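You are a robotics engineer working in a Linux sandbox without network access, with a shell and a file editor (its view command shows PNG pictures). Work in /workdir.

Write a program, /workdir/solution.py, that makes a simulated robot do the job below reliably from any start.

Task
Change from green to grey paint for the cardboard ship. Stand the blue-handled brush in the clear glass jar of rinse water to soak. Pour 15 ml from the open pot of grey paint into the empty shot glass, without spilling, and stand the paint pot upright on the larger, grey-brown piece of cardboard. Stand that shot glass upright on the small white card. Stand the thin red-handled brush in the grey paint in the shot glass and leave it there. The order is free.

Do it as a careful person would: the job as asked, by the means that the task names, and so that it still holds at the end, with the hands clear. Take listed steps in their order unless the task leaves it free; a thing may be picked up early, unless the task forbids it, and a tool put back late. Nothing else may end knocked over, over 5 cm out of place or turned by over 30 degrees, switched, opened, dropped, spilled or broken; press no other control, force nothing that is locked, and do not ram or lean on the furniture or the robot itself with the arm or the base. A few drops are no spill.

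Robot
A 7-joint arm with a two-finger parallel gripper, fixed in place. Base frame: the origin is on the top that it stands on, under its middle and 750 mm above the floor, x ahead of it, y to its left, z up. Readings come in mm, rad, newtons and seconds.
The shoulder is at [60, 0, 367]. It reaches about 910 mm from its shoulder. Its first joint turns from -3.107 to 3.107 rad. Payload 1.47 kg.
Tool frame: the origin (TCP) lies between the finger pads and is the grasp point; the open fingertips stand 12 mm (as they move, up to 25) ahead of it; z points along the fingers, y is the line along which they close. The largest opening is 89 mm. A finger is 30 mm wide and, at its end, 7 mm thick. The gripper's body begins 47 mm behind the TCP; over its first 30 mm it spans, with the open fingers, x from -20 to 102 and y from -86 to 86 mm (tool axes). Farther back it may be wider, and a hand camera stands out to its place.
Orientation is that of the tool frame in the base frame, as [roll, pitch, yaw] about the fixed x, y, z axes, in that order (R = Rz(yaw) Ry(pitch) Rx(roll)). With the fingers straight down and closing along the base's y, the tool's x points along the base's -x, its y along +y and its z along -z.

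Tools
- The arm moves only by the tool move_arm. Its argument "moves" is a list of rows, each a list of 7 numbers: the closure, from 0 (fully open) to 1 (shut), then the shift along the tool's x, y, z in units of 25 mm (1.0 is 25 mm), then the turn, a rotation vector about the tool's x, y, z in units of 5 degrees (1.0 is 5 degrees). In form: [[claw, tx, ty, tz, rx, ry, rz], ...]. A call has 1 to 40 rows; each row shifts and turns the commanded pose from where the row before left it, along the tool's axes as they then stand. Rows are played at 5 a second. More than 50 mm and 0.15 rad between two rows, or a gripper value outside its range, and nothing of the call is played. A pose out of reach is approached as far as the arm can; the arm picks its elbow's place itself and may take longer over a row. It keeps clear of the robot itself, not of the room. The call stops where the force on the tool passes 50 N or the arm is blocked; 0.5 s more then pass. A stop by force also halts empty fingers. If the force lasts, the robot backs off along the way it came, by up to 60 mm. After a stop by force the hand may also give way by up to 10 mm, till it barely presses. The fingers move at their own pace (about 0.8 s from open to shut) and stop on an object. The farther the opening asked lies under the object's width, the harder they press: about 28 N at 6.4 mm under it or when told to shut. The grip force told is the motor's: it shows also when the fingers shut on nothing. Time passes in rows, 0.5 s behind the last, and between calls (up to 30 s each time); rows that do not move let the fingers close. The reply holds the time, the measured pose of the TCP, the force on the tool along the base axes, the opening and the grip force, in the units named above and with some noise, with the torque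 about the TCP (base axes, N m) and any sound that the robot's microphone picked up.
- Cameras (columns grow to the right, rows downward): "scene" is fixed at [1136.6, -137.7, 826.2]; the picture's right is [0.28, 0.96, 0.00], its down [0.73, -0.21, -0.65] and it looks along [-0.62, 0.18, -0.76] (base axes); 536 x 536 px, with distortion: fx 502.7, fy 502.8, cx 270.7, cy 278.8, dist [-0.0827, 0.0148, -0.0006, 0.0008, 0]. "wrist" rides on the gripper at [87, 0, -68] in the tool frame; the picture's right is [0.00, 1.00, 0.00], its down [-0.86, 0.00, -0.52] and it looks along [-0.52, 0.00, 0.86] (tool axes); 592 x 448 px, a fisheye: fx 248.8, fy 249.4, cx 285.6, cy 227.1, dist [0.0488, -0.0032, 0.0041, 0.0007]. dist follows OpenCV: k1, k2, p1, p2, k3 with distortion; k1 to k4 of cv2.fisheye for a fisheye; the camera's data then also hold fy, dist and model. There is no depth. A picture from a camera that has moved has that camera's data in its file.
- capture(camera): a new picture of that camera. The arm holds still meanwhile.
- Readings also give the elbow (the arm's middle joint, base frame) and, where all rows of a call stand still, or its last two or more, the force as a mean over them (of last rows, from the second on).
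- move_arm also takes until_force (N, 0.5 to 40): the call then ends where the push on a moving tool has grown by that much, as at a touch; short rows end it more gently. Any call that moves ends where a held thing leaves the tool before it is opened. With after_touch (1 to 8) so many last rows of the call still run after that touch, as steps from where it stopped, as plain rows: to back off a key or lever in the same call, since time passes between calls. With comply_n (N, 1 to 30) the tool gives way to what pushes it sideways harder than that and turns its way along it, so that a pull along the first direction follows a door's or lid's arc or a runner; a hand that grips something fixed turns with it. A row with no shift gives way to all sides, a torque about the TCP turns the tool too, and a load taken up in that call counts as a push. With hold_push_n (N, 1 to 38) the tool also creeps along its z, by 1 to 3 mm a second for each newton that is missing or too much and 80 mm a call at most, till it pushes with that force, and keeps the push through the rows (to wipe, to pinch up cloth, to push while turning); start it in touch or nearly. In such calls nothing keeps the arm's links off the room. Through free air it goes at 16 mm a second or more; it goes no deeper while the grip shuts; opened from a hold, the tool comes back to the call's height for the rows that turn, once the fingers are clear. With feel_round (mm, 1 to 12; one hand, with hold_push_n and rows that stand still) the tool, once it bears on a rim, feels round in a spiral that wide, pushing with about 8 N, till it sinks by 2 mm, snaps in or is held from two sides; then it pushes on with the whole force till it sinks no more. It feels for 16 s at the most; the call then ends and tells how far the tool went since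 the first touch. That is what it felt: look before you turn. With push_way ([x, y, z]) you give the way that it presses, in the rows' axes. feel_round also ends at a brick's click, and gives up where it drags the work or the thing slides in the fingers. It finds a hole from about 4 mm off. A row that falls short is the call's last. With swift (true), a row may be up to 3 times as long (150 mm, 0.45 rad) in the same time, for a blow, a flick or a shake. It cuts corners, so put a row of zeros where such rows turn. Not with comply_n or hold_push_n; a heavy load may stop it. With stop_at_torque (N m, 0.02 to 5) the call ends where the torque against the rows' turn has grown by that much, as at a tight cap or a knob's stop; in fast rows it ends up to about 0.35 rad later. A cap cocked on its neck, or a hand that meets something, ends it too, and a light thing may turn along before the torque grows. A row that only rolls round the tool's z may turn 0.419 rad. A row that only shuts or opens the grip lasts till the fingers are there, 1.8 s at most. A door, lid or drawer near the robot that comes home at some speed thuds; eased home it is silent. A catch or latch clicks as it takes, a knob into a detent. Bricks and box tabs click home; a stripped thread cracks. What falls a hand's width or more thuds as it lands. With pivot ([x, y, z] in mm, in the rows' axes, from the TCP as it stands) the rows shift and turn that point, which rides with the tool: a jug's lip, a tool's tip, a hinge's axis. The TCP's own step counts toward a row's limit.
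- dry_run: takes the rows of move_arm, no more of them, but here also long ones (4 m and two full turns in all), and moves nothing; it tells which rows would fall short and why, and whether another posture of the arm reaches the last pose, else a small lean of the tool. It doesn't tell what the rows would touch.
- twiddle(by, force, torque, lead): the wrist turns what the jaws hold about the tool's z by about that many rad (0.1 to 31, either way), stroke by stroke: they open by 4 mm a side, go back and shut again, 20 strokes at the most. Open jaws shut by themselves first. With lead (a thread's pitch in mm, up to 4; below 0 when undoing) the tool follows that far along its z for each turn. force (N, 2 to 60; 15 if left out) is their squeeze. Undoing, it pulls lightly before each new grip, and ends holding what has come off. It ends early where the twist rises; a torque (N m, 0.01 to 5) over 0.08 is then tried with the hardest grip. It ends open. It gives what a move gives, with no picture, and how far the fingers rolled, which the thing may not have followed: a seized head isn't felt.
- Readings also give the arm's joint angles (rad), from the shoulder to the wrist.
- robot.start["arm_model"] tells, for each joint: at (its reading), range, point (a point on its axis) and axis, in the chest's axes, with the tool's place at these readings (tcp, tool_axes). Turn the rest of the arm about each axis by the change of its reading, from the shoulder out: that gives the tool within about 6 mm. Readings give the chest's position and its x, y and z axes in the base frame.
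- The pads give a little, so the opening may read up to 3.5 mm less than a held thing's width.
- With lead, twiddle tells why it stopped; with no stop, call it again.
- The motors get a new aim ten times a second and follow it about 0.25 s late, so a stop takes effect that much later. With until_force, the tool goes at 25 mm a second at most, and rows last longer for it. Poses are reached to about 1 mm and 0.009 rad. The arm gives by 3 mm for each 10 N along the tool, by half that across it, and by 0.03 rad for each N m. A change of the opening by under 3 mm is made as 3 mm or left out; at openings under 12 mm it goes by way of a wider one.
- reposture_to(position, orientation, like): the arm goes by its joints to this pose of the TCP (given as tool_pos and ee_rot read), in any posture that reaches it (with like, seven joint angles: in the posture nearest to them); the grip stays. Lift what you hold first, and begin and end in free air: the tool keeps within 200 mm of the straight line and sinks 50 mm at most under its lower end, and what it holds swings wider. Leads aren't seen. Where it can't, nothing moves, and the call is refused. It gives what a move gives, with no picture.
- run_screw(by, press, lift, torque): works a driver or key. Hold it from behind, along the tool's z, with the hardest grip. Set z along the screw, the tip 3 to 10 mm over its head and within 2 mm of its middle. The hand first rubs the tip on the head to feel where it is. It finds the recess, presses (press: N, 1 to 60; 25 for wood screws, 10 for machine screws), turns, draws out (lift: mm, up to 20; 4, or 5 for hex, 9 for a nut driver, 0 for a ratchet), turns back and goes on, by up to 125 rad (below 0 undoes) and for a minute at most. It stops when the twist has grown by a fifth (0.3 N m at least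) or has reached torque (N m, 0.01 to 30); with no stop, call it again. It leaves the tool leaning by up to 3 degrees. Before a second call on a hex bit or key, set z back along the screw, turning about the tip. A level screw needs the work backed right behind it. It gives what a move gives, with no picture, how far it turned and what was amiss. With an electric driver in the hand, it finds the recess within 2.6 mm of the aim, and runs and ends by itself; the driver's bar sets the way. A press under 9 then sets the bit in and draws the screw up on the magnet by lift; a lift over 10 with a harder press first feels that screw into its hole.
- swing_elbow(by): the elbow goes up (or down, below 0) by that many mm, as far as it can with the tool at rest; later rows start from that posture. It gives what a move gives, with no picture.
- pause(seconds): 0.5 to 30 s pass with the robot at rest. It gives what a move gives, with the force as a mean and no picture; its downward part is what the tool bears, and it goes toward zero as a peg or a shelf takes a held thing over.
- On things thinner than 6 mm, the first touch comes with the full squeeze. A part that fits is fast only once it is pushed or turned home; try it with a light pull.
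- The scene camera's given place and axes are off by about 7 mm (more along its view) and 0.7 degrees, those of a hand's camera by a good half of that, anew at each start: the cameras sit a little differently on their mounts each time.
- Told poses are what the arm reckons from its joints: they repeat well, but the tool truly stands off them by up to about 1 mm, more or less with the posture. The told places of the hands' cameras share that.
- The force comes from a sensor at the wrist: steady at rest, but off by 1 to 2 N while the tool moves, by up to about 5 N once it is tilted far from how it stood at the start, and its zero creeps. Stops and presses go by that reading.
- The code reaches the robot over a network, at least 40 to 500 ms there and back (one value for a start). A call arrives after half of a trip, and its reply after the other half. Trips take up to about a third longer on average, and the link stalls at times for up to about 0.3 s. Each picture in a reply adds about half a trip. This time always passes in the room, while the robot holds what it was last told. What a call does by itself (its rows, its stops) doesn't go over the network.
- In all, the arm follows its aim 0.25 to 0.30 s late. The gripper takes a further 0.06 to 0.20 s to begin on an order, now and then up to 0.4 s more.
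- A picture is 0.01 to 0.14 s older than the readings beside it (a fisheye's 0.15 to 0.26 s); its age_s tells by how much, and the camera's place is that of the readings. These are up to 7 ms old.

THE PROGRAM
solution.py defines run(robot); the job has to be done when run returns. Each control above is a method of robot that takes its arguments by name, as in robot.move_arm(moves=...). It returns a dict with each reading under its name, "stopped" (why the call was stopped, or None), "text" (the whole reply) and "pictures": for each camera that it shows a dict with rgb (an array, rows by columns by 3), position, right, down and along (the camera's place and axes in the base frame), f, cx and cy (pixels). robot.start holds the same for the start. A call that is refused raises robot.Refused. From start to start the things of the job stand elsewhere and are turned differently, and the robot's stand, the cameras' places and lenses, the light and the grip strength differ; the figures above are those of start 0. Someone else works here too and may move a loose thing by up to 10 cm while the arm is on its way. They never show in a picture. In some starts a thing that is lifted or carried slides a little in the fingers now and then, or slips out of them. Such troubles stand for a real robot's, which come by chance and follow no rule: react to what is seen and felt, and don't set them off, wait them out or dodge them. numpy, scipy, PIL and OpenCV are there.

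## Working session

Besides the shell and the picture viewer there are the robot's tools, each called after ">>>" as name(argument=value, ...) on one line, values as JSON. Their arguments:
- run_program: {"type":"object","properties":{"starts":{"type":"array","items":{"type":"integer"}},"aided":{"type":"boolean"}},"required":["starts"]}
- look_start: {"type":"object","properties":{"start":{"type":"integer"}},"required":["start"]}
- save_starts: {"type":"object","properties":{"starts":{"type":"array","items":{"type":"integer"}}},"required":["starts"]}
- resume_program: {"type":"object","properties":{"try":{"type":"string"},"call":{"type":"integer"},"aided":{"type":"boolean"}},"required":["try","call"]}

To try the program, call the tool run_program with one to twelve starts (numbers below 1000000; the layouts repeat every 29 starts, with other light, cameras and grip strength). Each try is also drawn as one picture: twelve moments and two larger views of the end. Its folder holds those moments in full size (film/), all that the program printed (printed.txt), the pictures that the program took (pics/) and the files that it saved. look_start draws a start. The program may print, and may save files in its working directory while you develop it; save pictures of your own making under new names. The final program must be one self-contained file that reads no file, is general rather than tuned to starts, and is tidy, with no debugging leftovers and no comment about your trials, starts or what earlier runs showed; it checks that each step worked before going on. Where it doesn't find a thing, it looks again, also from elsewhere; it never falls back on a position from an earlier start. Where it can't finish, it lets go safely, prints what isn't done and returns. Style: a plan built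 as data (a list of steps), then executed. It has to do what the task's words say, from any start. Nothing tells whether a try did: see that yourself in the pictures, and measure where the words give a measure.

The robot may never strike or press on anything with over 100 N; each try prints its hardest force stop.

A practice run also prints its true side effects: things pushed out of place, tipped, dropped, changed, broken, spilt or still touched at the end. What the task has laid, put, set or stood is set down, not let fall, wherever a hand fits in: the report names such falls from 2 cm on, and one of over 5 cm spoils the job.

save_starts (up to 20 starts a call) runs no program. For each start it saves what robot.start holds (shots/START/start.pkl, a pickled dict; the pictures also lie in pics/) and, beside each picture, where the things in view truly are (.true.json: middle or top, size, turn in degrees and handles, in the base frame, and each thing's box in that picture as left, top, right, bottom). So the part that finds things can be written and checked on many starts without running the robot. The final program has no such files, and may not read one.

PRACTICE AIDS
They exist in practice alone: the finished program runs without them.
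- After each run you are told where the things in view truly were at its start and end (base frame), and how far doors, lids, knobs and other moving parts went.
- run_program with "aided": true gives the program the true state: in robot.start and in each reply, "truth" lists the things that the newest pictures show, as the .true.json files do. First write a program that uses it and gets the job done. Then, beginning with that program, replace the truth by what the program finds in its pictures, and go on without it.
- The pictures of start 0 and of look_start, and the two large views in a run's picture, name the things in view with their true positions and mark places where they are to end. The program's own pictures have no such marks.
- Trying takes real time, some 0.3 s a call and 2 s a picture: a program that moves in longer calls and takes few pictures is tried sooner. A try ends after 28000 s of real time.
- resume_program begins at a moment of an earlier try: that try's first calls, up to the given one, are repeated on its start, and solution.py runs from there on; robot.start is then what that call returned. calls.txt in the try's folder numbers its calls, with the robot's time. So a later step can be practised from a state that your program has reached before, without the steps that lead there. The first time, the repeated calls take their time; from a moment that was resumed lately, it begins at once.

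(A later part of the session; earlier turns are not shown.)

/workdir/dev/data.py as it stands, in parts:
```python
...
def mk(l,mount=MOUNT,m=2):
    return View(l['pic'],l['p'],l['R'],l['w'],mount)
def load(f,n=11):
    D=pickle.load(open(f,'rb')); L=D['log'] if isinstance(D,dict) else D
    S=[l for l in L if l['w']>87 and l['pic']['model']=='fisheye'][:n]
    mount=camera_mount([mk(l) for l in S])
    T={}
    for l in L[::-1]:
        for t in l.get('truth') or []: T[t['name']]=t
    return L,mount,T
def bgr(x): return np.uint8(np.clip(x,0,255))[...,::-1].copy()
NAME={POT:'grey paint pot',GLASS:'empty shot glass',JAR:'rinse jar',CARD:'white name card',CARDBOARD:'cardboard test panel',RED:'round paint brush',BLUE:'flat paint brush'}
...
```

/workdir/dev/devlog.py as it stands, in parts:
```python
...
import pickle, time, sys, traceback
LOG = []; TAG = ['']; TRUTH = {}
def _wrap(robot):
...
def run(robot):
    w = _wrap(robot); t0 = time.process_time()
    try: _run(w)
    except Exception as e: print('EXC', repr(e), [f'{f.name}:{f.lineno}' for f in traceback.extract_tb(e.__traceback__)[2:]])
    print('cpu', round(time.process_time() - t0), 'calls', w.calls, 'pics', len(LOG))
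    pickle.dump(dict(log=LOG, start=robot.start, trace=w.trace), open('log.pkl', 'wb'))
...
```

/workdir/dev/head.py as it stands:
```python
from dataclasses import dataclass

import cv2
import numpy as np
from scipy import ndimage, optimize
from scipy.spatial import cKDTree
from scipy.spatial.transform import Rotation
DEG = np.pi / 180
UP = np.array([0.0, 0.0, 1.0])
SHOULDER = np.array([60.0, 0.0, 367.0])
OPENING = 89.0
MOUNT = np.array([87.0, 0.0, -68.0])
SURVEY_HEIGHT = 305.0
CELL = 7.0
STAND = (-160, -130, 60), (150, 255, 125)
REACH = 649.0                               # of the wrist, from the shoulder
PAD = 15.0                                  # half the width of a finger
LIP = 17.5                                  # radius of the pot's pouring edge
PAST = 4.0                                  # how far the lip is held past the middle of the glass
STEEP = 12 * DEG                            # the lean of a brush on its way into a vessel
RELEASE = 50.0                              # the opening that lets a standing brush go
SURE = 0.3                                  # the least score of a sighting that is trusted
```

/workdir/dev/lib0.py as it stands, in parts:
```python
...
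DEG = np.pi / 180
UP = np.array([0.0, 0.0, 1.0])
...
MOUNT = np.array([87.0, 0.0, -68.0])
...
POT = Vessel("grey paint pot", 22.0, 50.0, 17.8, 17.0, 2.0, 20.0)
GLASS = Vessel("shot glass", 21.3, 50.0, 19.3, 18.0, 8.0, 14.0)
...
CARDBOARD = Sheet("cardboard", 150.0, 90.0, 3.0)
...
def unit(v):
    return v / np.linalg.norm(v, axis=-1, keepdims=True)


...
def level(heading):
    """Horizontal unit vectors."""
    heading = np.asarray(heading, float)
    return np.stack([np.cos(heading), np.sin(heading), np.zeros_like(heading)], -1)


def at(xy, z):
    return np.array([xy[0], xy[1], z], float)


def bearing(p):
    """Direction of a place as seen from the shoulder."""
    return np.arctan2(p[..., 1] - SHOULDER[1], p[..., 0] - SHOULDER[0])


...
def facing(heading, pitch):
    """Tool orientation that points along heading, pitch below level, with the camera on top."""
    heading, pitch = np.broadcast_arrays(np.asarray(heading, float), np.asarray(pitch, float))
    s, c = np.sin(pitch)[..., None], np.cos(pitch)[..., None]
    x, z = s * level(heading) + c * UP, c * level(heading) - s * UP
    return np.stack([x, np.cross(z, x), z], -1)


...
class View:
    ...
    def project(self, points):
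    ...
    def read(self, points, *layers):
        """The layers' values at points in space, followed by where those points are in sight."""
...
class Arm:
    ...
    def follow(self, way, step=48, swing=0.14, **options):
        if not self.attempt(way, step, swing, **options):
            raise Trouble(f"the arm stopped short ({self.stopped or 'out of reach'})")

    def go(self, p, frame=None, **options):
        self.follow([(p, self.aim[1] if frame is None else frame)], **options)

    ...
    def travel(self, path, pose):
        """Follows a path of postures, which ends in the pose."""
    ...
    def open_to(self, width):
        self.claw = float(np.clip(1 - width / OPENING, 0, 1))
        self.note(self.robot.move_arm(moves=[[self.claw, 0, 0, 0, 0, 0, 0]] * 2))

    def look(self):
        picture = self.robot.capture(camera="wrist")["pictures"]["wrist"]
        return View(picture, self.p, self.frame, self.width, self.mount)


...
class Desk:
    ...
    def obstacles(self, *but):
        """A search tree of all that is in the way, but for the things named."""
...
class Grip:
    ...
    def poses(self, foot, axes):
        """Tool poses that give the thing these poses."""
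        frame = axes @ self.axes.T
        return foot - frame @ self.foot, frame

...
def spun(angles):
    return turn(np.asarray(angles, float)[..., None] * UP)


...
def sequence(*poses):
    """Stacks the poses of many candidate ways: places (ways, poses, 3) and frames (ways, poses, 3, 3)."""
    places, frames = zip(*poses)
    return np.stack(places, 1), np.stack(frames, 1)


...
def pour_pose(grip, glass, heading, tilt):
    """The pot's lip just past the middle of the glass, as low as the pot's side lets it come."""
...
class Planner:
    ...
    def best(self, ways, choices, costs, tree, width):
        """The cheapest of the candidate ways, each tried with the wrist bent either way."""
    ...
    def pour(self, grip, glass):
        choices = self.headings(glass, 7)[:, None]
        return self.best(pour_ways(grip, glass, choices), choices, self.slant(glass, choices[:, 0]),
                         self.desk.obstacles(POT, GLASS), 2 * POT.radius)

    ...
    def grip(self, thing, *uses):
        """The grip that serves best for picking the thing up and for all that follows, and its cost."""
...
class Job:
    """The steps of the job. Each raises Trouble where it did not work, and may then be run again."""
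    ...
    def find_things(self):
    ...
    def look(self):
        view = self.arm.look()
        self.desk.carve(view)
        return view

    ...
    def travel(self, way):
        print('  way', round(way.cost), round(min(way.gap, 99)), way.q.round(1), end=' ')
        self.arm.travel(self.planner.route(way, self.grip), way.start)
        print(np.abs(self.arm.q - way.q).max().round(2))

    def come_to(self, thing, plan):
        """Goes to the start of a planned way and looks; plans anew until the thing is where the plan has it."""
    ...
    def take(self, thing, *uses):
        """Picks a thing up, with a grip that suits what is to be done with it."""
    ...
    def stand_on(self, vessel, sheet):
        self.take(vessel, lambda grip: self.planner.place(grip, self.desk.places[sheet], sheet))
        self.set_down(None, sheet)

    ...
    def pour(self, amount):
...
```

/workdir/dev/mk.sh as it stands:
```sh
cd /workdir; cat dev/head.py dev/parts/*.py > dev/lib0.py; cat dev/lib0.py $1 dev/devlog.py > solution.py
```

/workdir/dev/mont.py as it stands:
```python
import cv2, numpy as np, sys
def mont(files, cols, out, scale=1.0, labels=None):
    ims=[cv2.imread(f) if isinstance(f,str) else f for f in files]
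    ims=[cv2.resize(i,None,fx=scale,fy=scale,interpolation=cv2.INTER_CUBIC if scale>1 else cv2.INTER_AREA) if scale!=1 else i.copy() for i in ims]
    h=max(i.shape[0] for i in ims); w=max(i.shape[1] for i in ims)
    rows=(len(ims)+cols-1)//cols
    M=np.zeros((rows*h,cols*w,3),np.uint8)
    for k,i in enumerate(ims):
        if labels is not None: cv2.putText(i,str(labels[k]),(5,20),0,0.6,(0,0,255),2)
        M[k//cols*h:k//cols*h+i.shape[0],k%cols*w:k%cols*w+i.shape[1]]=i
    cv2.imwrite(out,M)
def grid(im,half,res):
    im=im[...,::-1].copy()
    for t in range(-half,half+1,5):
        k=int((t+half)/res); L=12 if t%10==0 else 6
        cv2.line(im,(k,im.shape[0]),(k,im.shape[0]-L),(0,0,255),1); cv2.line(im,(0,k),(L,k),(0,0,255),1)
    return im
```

View /workdir/runs/013_start4/film.png

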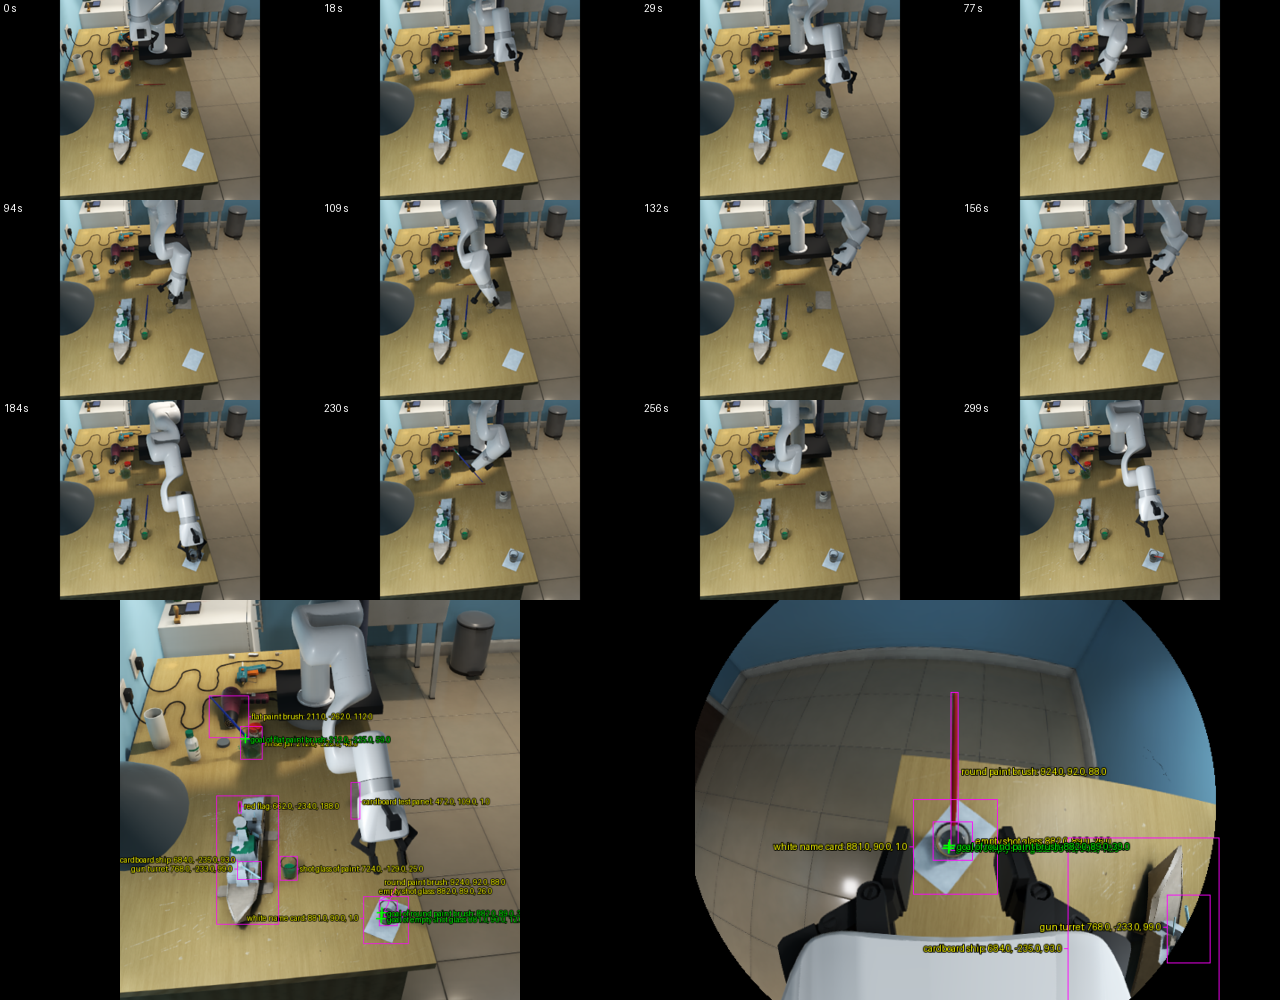

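```bash
cd /workdir/dev
cat > show.py <<'E'
from data import *
D=pickle.load(open(glob.glob(f'/workdir/runs/{sys.argv[1]}*/log.pkl')[0],'rb')); L=D['log']
if len(sys.argv)==2: print([(i,l['tag'].split('/')[1] if l['tag'].startswith('look/') else l['tag'],l['n']) for i,l in enumerate(L)][13:])
else:
    idx=[int(a) for a in sys.argv[4:]]; mont([bgr(L[i]['pic']['rgb']) for i in idx],int(sys.argv[2]),'/workdir/view/a.png',float(sys.argv[3]),idx)
E
python3 show.py 013; python3 show.py 013 4 0.8 27 28 31 32 33 34 35 36 37 38 39 25
```

```text
[(13, 'come_to', 34), (14, 'take', 39), (15, 'come_to', 42), (16, 'pour', 45), (17, 'pour', 50), (18, 'pour', 55), (19, 'pour', 60), (20, 'come_to', 65), (21, 'set_down', 70), (22, 'come_to', 77), (23, 'take', 82), (24, 'come_to', 86), (25, 'set_down', 91), (26, 'come_to', 94), (27, 'take', 100), (28, 'search', 105), (29, 'search', 109), (30, 'search', 113), (31, 'stand_in', 118), (32, 'stand_in', 122), (33, 'stand_in', 125), (34, 'come_to', 130), (35, 'take', 136), (36, 'search', 142), (37, 'stand_in', 146), (38, 'stand_in', 150), (39, 'stand_in', 153)]
```

View /workdir/view/a.png

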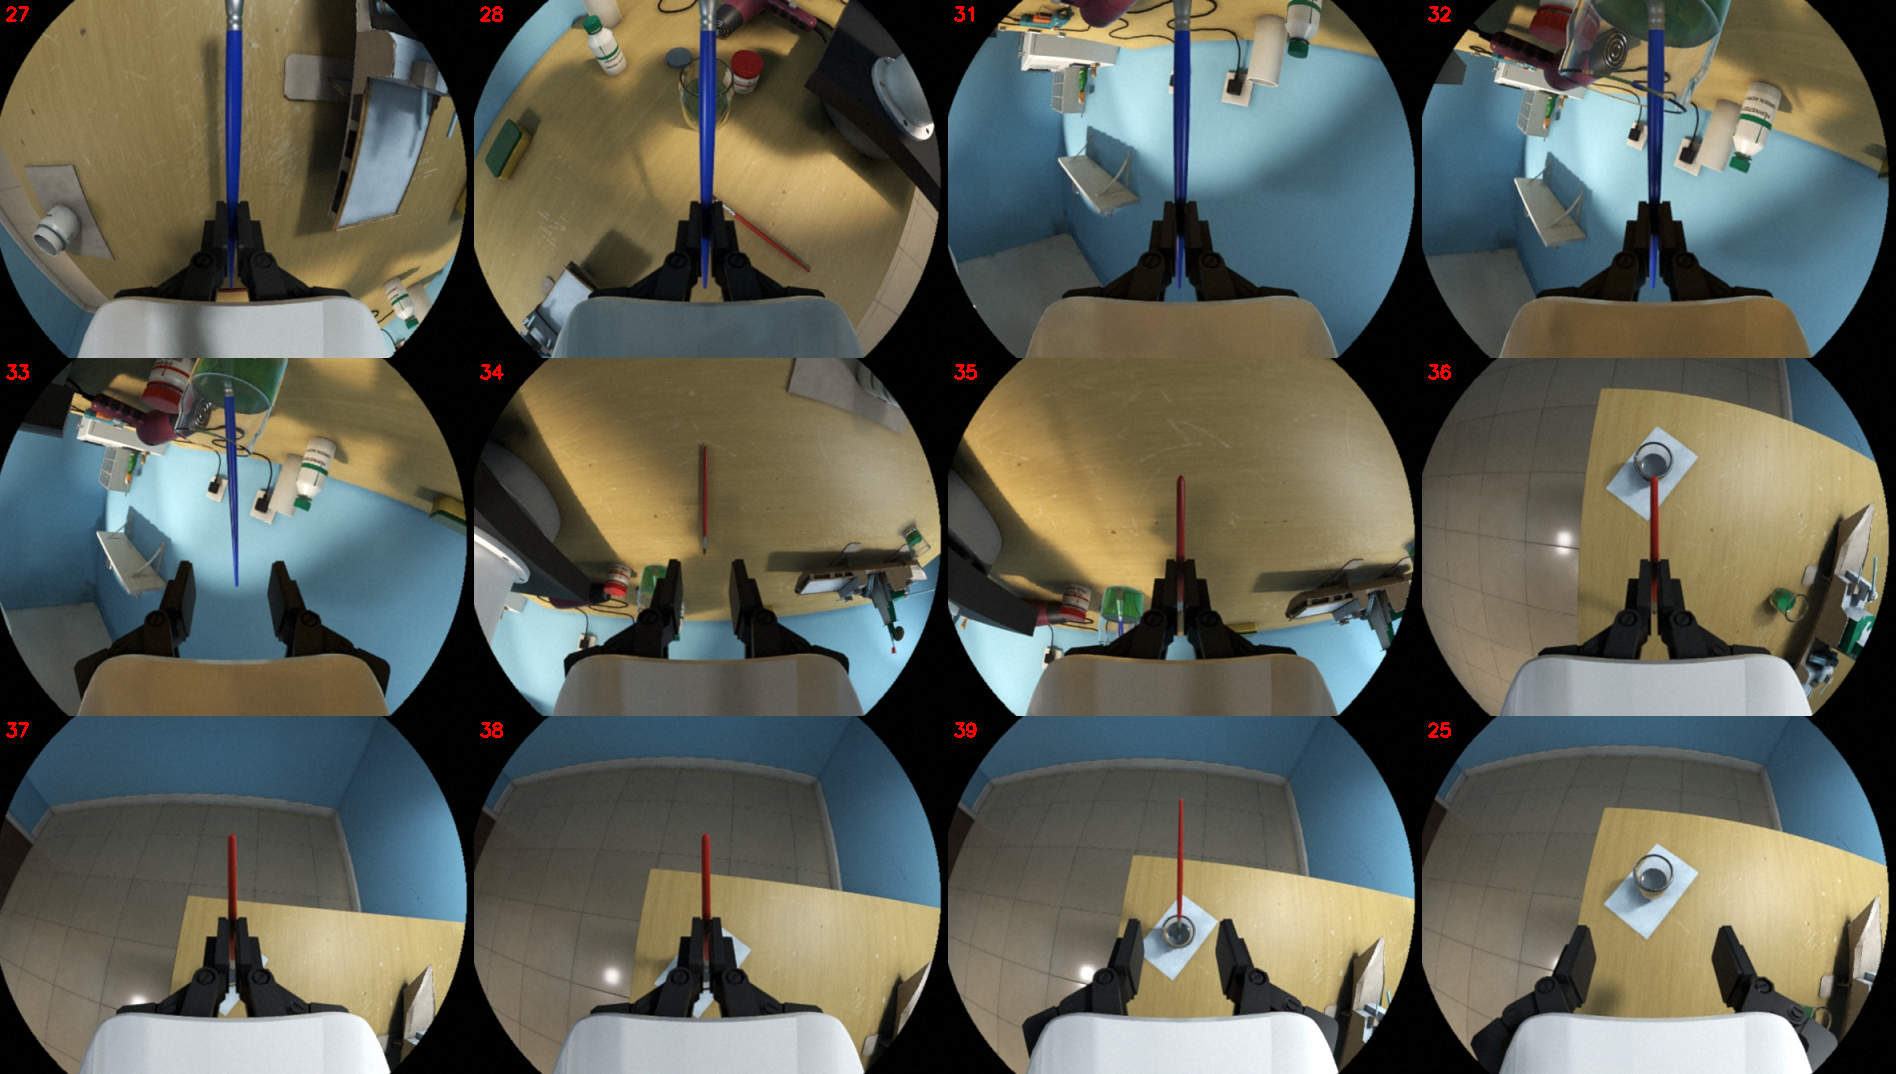

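```bash
cd /workdir/dev; cat > t9.py <<'E'
from data import *
L,mount,T=load('../runs/013_start4/log.pkl')
ims=[cv2.resize(bgr(L[i]['pic']['rgb'])[40:330,170:400],None,fx=2,fy=2,interpolation=cv2.INTER_CUBIC) for i in (13,14,15,16,17,18,19,23)]
mont(ims,4,'../view/a.png',1,(13,14,15,16,17,18,19,23))
E
python3 t9.py
```

```text
(no output)
```

View /workdir/view/a.png

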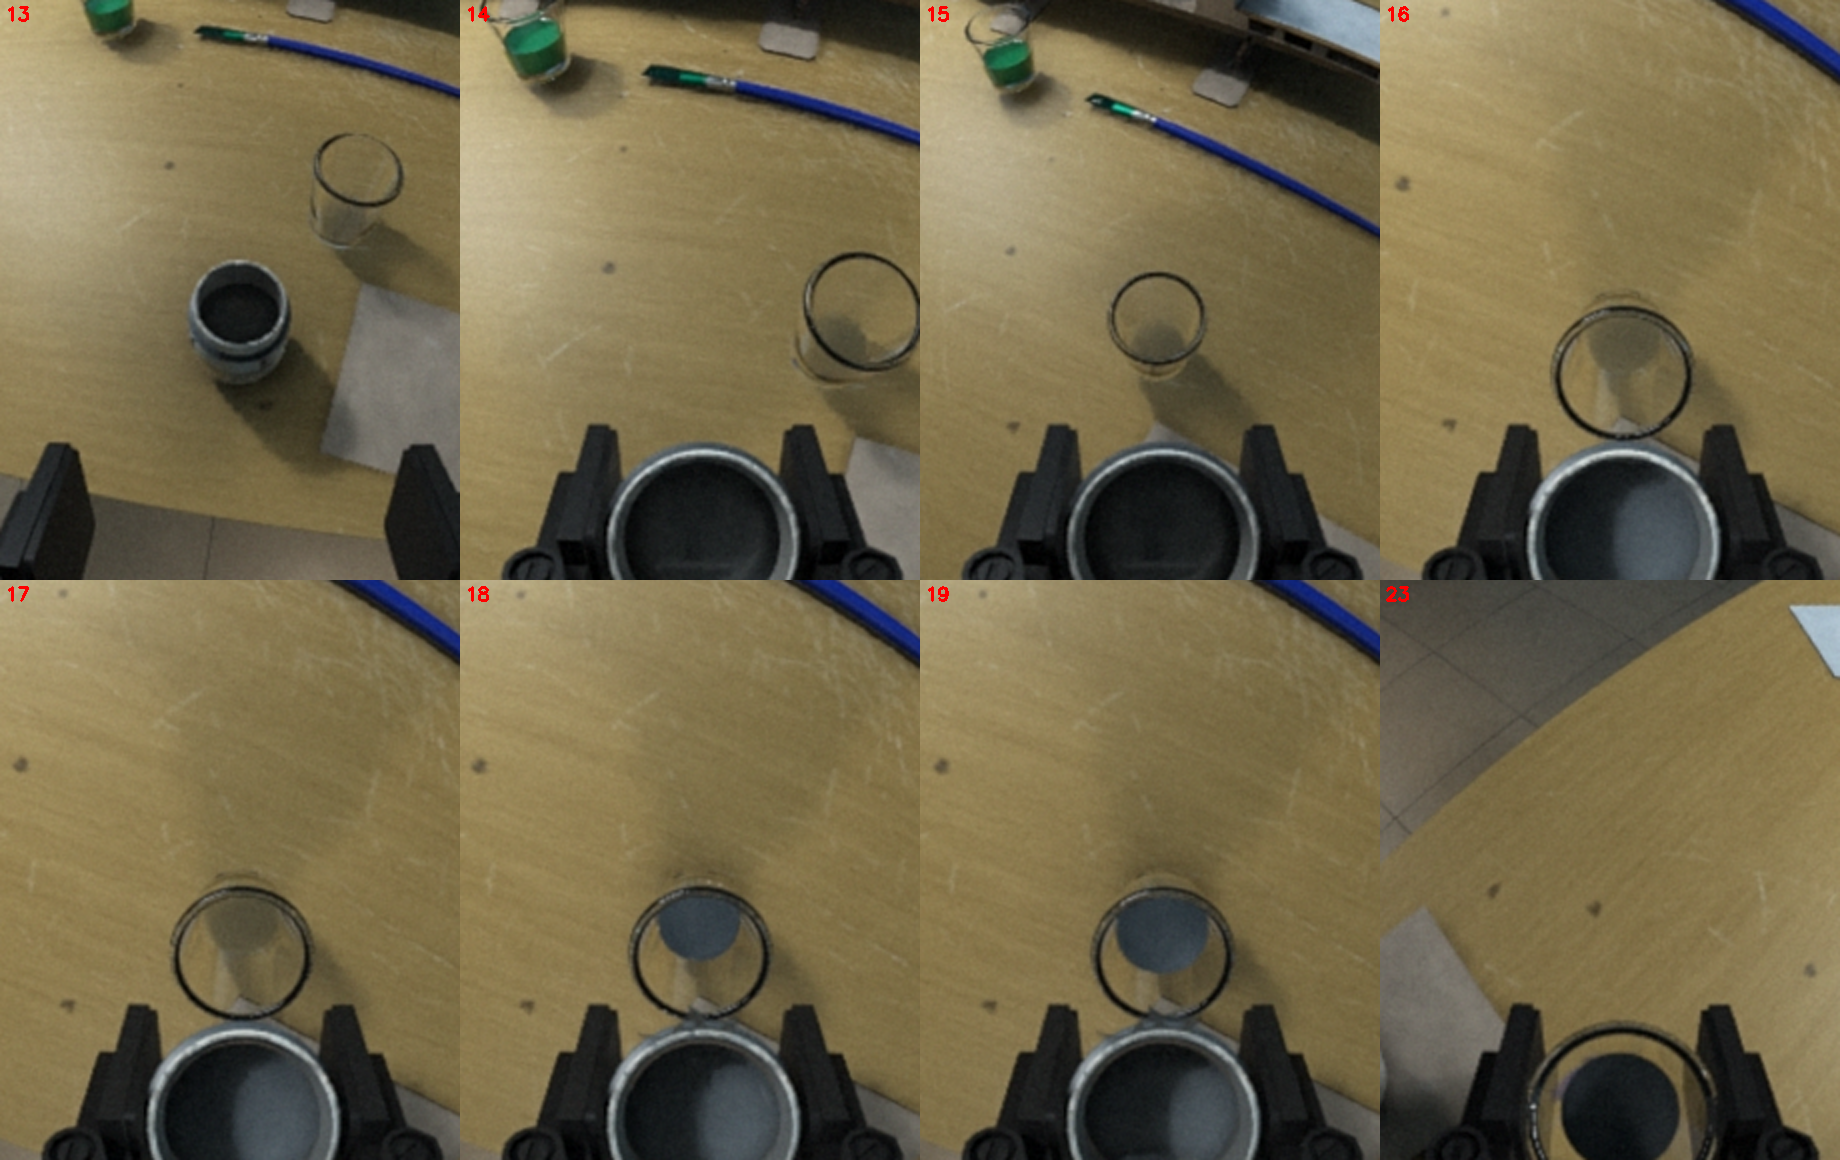

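```bash
cd /workdir/dev; python3 - <<'E'
s=open('devlog.py').read()
s=s.replace("LOG = []; TAG","import builtins\n_OUT = open('dev.txt', 'w')\ndef print(*a, **k): builtins.print(*a, **k, file=_OUT, flush=True)\nLOG = []; TAG")
s=s.replace("except Exception as e: print('EXC',","except Exception as e: builtins.print('EXC',")
s=s.replace("    print('cpu',","    builtins.print('cpu',")
open('devlog.py','w').write(s)
E
cat > r_cal.py <<'E'
def run(robot):
    job=Job(robot); job.find_things(); arm,places=job.arm,job.desk.places
    job.take(POT, lambda grip: job.planner.pour(grip, places[GLASS]))
    way = job.come_to(GLASS, lambda: job.planner.pour(job.grip, places[GLASS])); h=way.choice[0,0]; G=places[GLASS].centre
    def tilt(start, end, swing):
        angles = np.linspace(start, end, 2 + int(abs(end - start) / 8))[1:] * DEG
        arm.follow([pour_pose(job.grip, places[GLASS], h, angle) for angle in angles], swing=swing)
    def weigh(l):
        r=robot.pause(seconds=2); print(l,r['clock'],r['force'],r['torque'])
    up=pour_pose(job.grip, places[GLASS], h, 0.0)
    side=job.grip.poses(G-52*level(h)+8*UP,spun(h))
    arm.go(*up); tilt(0,35,0.1); weigh('0')
    for angle in (57,59,62,66,71,77,83,90,100):
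        tilt(35, angle - 10, 0.08); tilt(angle - 10, angle, 0.02); robot.pause(seconds=3); tilt(angle, 35, 0.1); weigh(f'{angle} after'); job.look()
        tilt(35,0,0.1); arm.go(side[0]+60*UP); arm.go(*side); job.look(); arm.go(side[0]+60*UP); arm.go(*up); tilt(0,35,0.1); weigh('   again')
    tilt(35,0,0.1)
    job.stand_on(POT,CARDBOARD)
    arm.open_to(89)
    for c in (G,np.array([724.,-129,0])):
        b=bearing(c)
        for pitch,dist,off in ((75,150,0),(60,150,0),(45,150,0),(25,150,0)):
            F=facing(b+(0 if c is G else -0.5),pitch*DEG); s=F@unit(np.array([-0.1,0,1.])); p=c+25*UP-s*(dist+25)-F@MOUNT
            w=job.planner.best(sequence((p[None],F[None]),(p[None],F[None])),np.zeros((1,1)),np.zeros(1),job.desk.obstacles(),89)
            if w.gap>8 and w.cost<200: job.travel(w); job.look()
E
sh mk.sh dev/r_cal.py
```

```text
(no output)
```

>>> run_program(starts=[4], aided=true)

```text
start 4: the program ran to its end; ended at 398 s after 206 calls; force stops 0; side effects: none; picture: runs/014_start4/film.png
truly, at the start (base frame, mm): flat paint brush middle [537.0, -110.0, 4.0], turned -7.0 degrees; rinse jar middle [212.0, -225.0, 43.0], turned -94.0 degrees; grey paint pot middle [598.0, 95.0, 25.0], turned 167.0 degrees; empty shot glass middle [554.0, 19.0, 25.0], turned -28.0 degrees; cardboard test panel middle [472.0, 109.0, 1.0], turned 172.0 degrees; white name card middle [881.0, 90.0, 1.0], turned 148.0 degrees; round paint brush middle [313.0, -73.0, 3.0], turned -94.0 degrees; red flag middle [662.0, -234.0, 188.0], turned 174.0 degrees; cardboard ship middle [684.0, -235.0, 93.0], turned 174.0 degrees; gun turret middle [768.0, -233.0, 99.0], turned to 45.0 degrees (shut 0.0, open 70.0); shot glass of paint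 middle [724.0, -129.0, 25.0], turned 180.0 degrees; red paint pot cap middle [135.0, -210.0, 48.0], turned 180.0 degrees
truly, at the end (base frame, mm): flat paint brush middle [537.0, -110.0, 4.0], turned -7.0 degrees; rinse jar middle [212.0, -225.0, 43.0], turned -94.0 degrees; grey paint pot middle [473.0, 108.0, 28.0], turned -166.0 degrees; empty shot glass middle [554.0, 19.0, 25.0], turned -28.0 degrees; cardboard test panel middle [472.0, 109.0, 1.0], turned 172.0 degrees; white name card middle [881.0, 90.0, 1.0], turned 148.0 degrees; round paint brush middle [313.0, -73.0, 3.0], turned -94.0 degrees; shot glass of paint middle [724.0, -129.0, 25.0], turned 180.0 degrees; cardboard ship middle [684.0, -235.0, 93.0], turned 174.0 degrees; gun turret middle [768.0, -233.0, 99.0], turned to 45.0 degrees (shut 0.0, open 70.0); red flag middle [662.0, -234.0, 188.0], turned 174.0 degrees
truly, parts that move: gun turret turns from 0 (shut) to 70 (open) degrees: 45 at the start, 45 to 45 on the way, 45 at the end; dryer switch slides from 0 (shut) to 22 (open) mm: -0 at the start, -0 to -0 on the way, -0 at the end
cpu 74 calls 206 pics 41
```

```bash
cd /workdir/dev; cat ../runs/014*/dev.txt | cut -c1-150; python3 - <<'E'
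from data import *
L,mount,T=load('../runs/014_start4/log.pkl'); print(len(L))
G=at(T[NAME[GLASS]]['centre'],0); ims=[]
for i in list(range(16,34))+list(range(36,len(L))):
    v=mk(L[i],mount); c=G if np.linalg.norm(v.project([G+25*UP])[0]-(296,150))<np.linalg.norm(v.project([(724,-129,25)])[0]-(296,150)) else np.array([724,-129,0]); u,w=v.project([c+30*UP])[0].astype(int)
    ims.append(cv2.resize(cv2.getRectSubPix(bgr(v.rgb),(130,130),(float(u),float(w))),None,fx=2,fy=2,interpolation=cv2.INTER_CUBIC))
mont(ims,6,'../view/a.png',1,list(range(16,34))+list(range(36,len(L))))
E
```

```text
  way 8 28 [ 0.6  0.8 -0.   1.5 -0.7  1.3  2.4] route 100 3 0 0.05
  spot grey paint pot 0.43 0.5 err [ 1.  -1.3]
  grip 43.3 [ 0.2  0.4 -0.2] inhand [-0.5  0.1 -0.8] tilt 0 vs 0
  lifted 43.3 inhand [-0.2  0.  -1.2] tilt 0 vs 0
  way 4 45 [ 0.5  0.5 -0.   2.1 -1.   1.   2.5] route 140 4 0 0.02
  spot shot glass 0.9 0.4 err [ 0.2 -0.8]
0 92.6 [0.3, -0.2, -0.5] [0.04, 0.04, -0.01]
57 after 105.2 [0.1, -0.1, -0.4] [0.02, 0.02, 0.0]
   again 119.5 [0.0, -0.1, -0.4] [0.01, 0.0, -0.01]
59 after 132.7 [0.0, 0.0, -0.3] [0.0, 0.01, -0.01]
   again 145.7 [-0.2, 0.0, -0.4] [-0.01, -0.02, -0.01]
62 after 158.9 [-0.1, 0.0, -0.4] [-0.01, -0.02, -0.01]
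   again 172.3 [0.1, 0.0, -0.5] [-0.01, 0.02, -0.01]
66 after 185.9 [0.1, 0.2, -0.5] [-0.03, 0.01, -0.01]
   again 199.2 [0.3, 0.1, -0.3] [-0.02, 0.03, -0.02]
71 after 213.2 [0.2, 0.1, -0.4] [-0.02, 0.03, -0.01]
   again 226.3 [0.1, 0.2, -0.4] [-0.04, 0.02, -0.01]
77 after 242.0 [0.0, 0.0, -0.4] [-0.01, 0.0, -0.01]
   again 255.2 [0.3, 0.0, -0.5] [-0.02, 0.04, -0.01]
83 after 270.5 [0.2, 0.2, -0.4] [-0.04, 0.03, -0.02]
   again 283.6 [-0.1, 0.0, -0.4] [-0.02, -0.01, -0.01]
90 after 299.4 [0.2, 0.4, -0.2] [-0.07, 0.04, -0.02]
   again 312.7 [0.2, 0.3, -0.4] [-0.05, 0.03, -0.01]
100 after 329.5 [0.0, 0.4, -0.4] [-0.08, -0.01, -0.02]
   again 342.9 [0.1, 0.4, -0.5] [-0.08, 0.02, -0.02]
  way 6 67 [ 0.8  0.3 -0.   2.4 -1.   1.   2.5] route 140 5 0 0.0
  spot cardboard 0.63 2.6 err [ 1.4 -0.4]
  before down inhand [-0.2 -0.  -0.9] tilt 0 vs 0
  touch True [-0.4 -0.6 -0.8]
  spot grey paint pot 0.56 0.8 err [ 0.6 -0.3]
  way 9 49 [ 0.   0.2  0.   2.7  0.  -0.  -0. ] route 140 4 0 0.07
  way 10 33 [ 0.   0.4  0.   2.9 -0.  -0.7 -0. ] route 340 10 0 0.01
  way 2 79 [-0.1  0.6 -0.   1.9 -0.4  0.4  0.9] route 340 10 0 0.02
  way 1 62 [-0.   0.6 -0.1  2.  -1.3  0.3  1.9] route 140 4 0 0.03
  way 17 10 [ 0.1  0.7 -0.1  2.  -2.   0.5  2.6] route 140 4 0 0.03
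41
```

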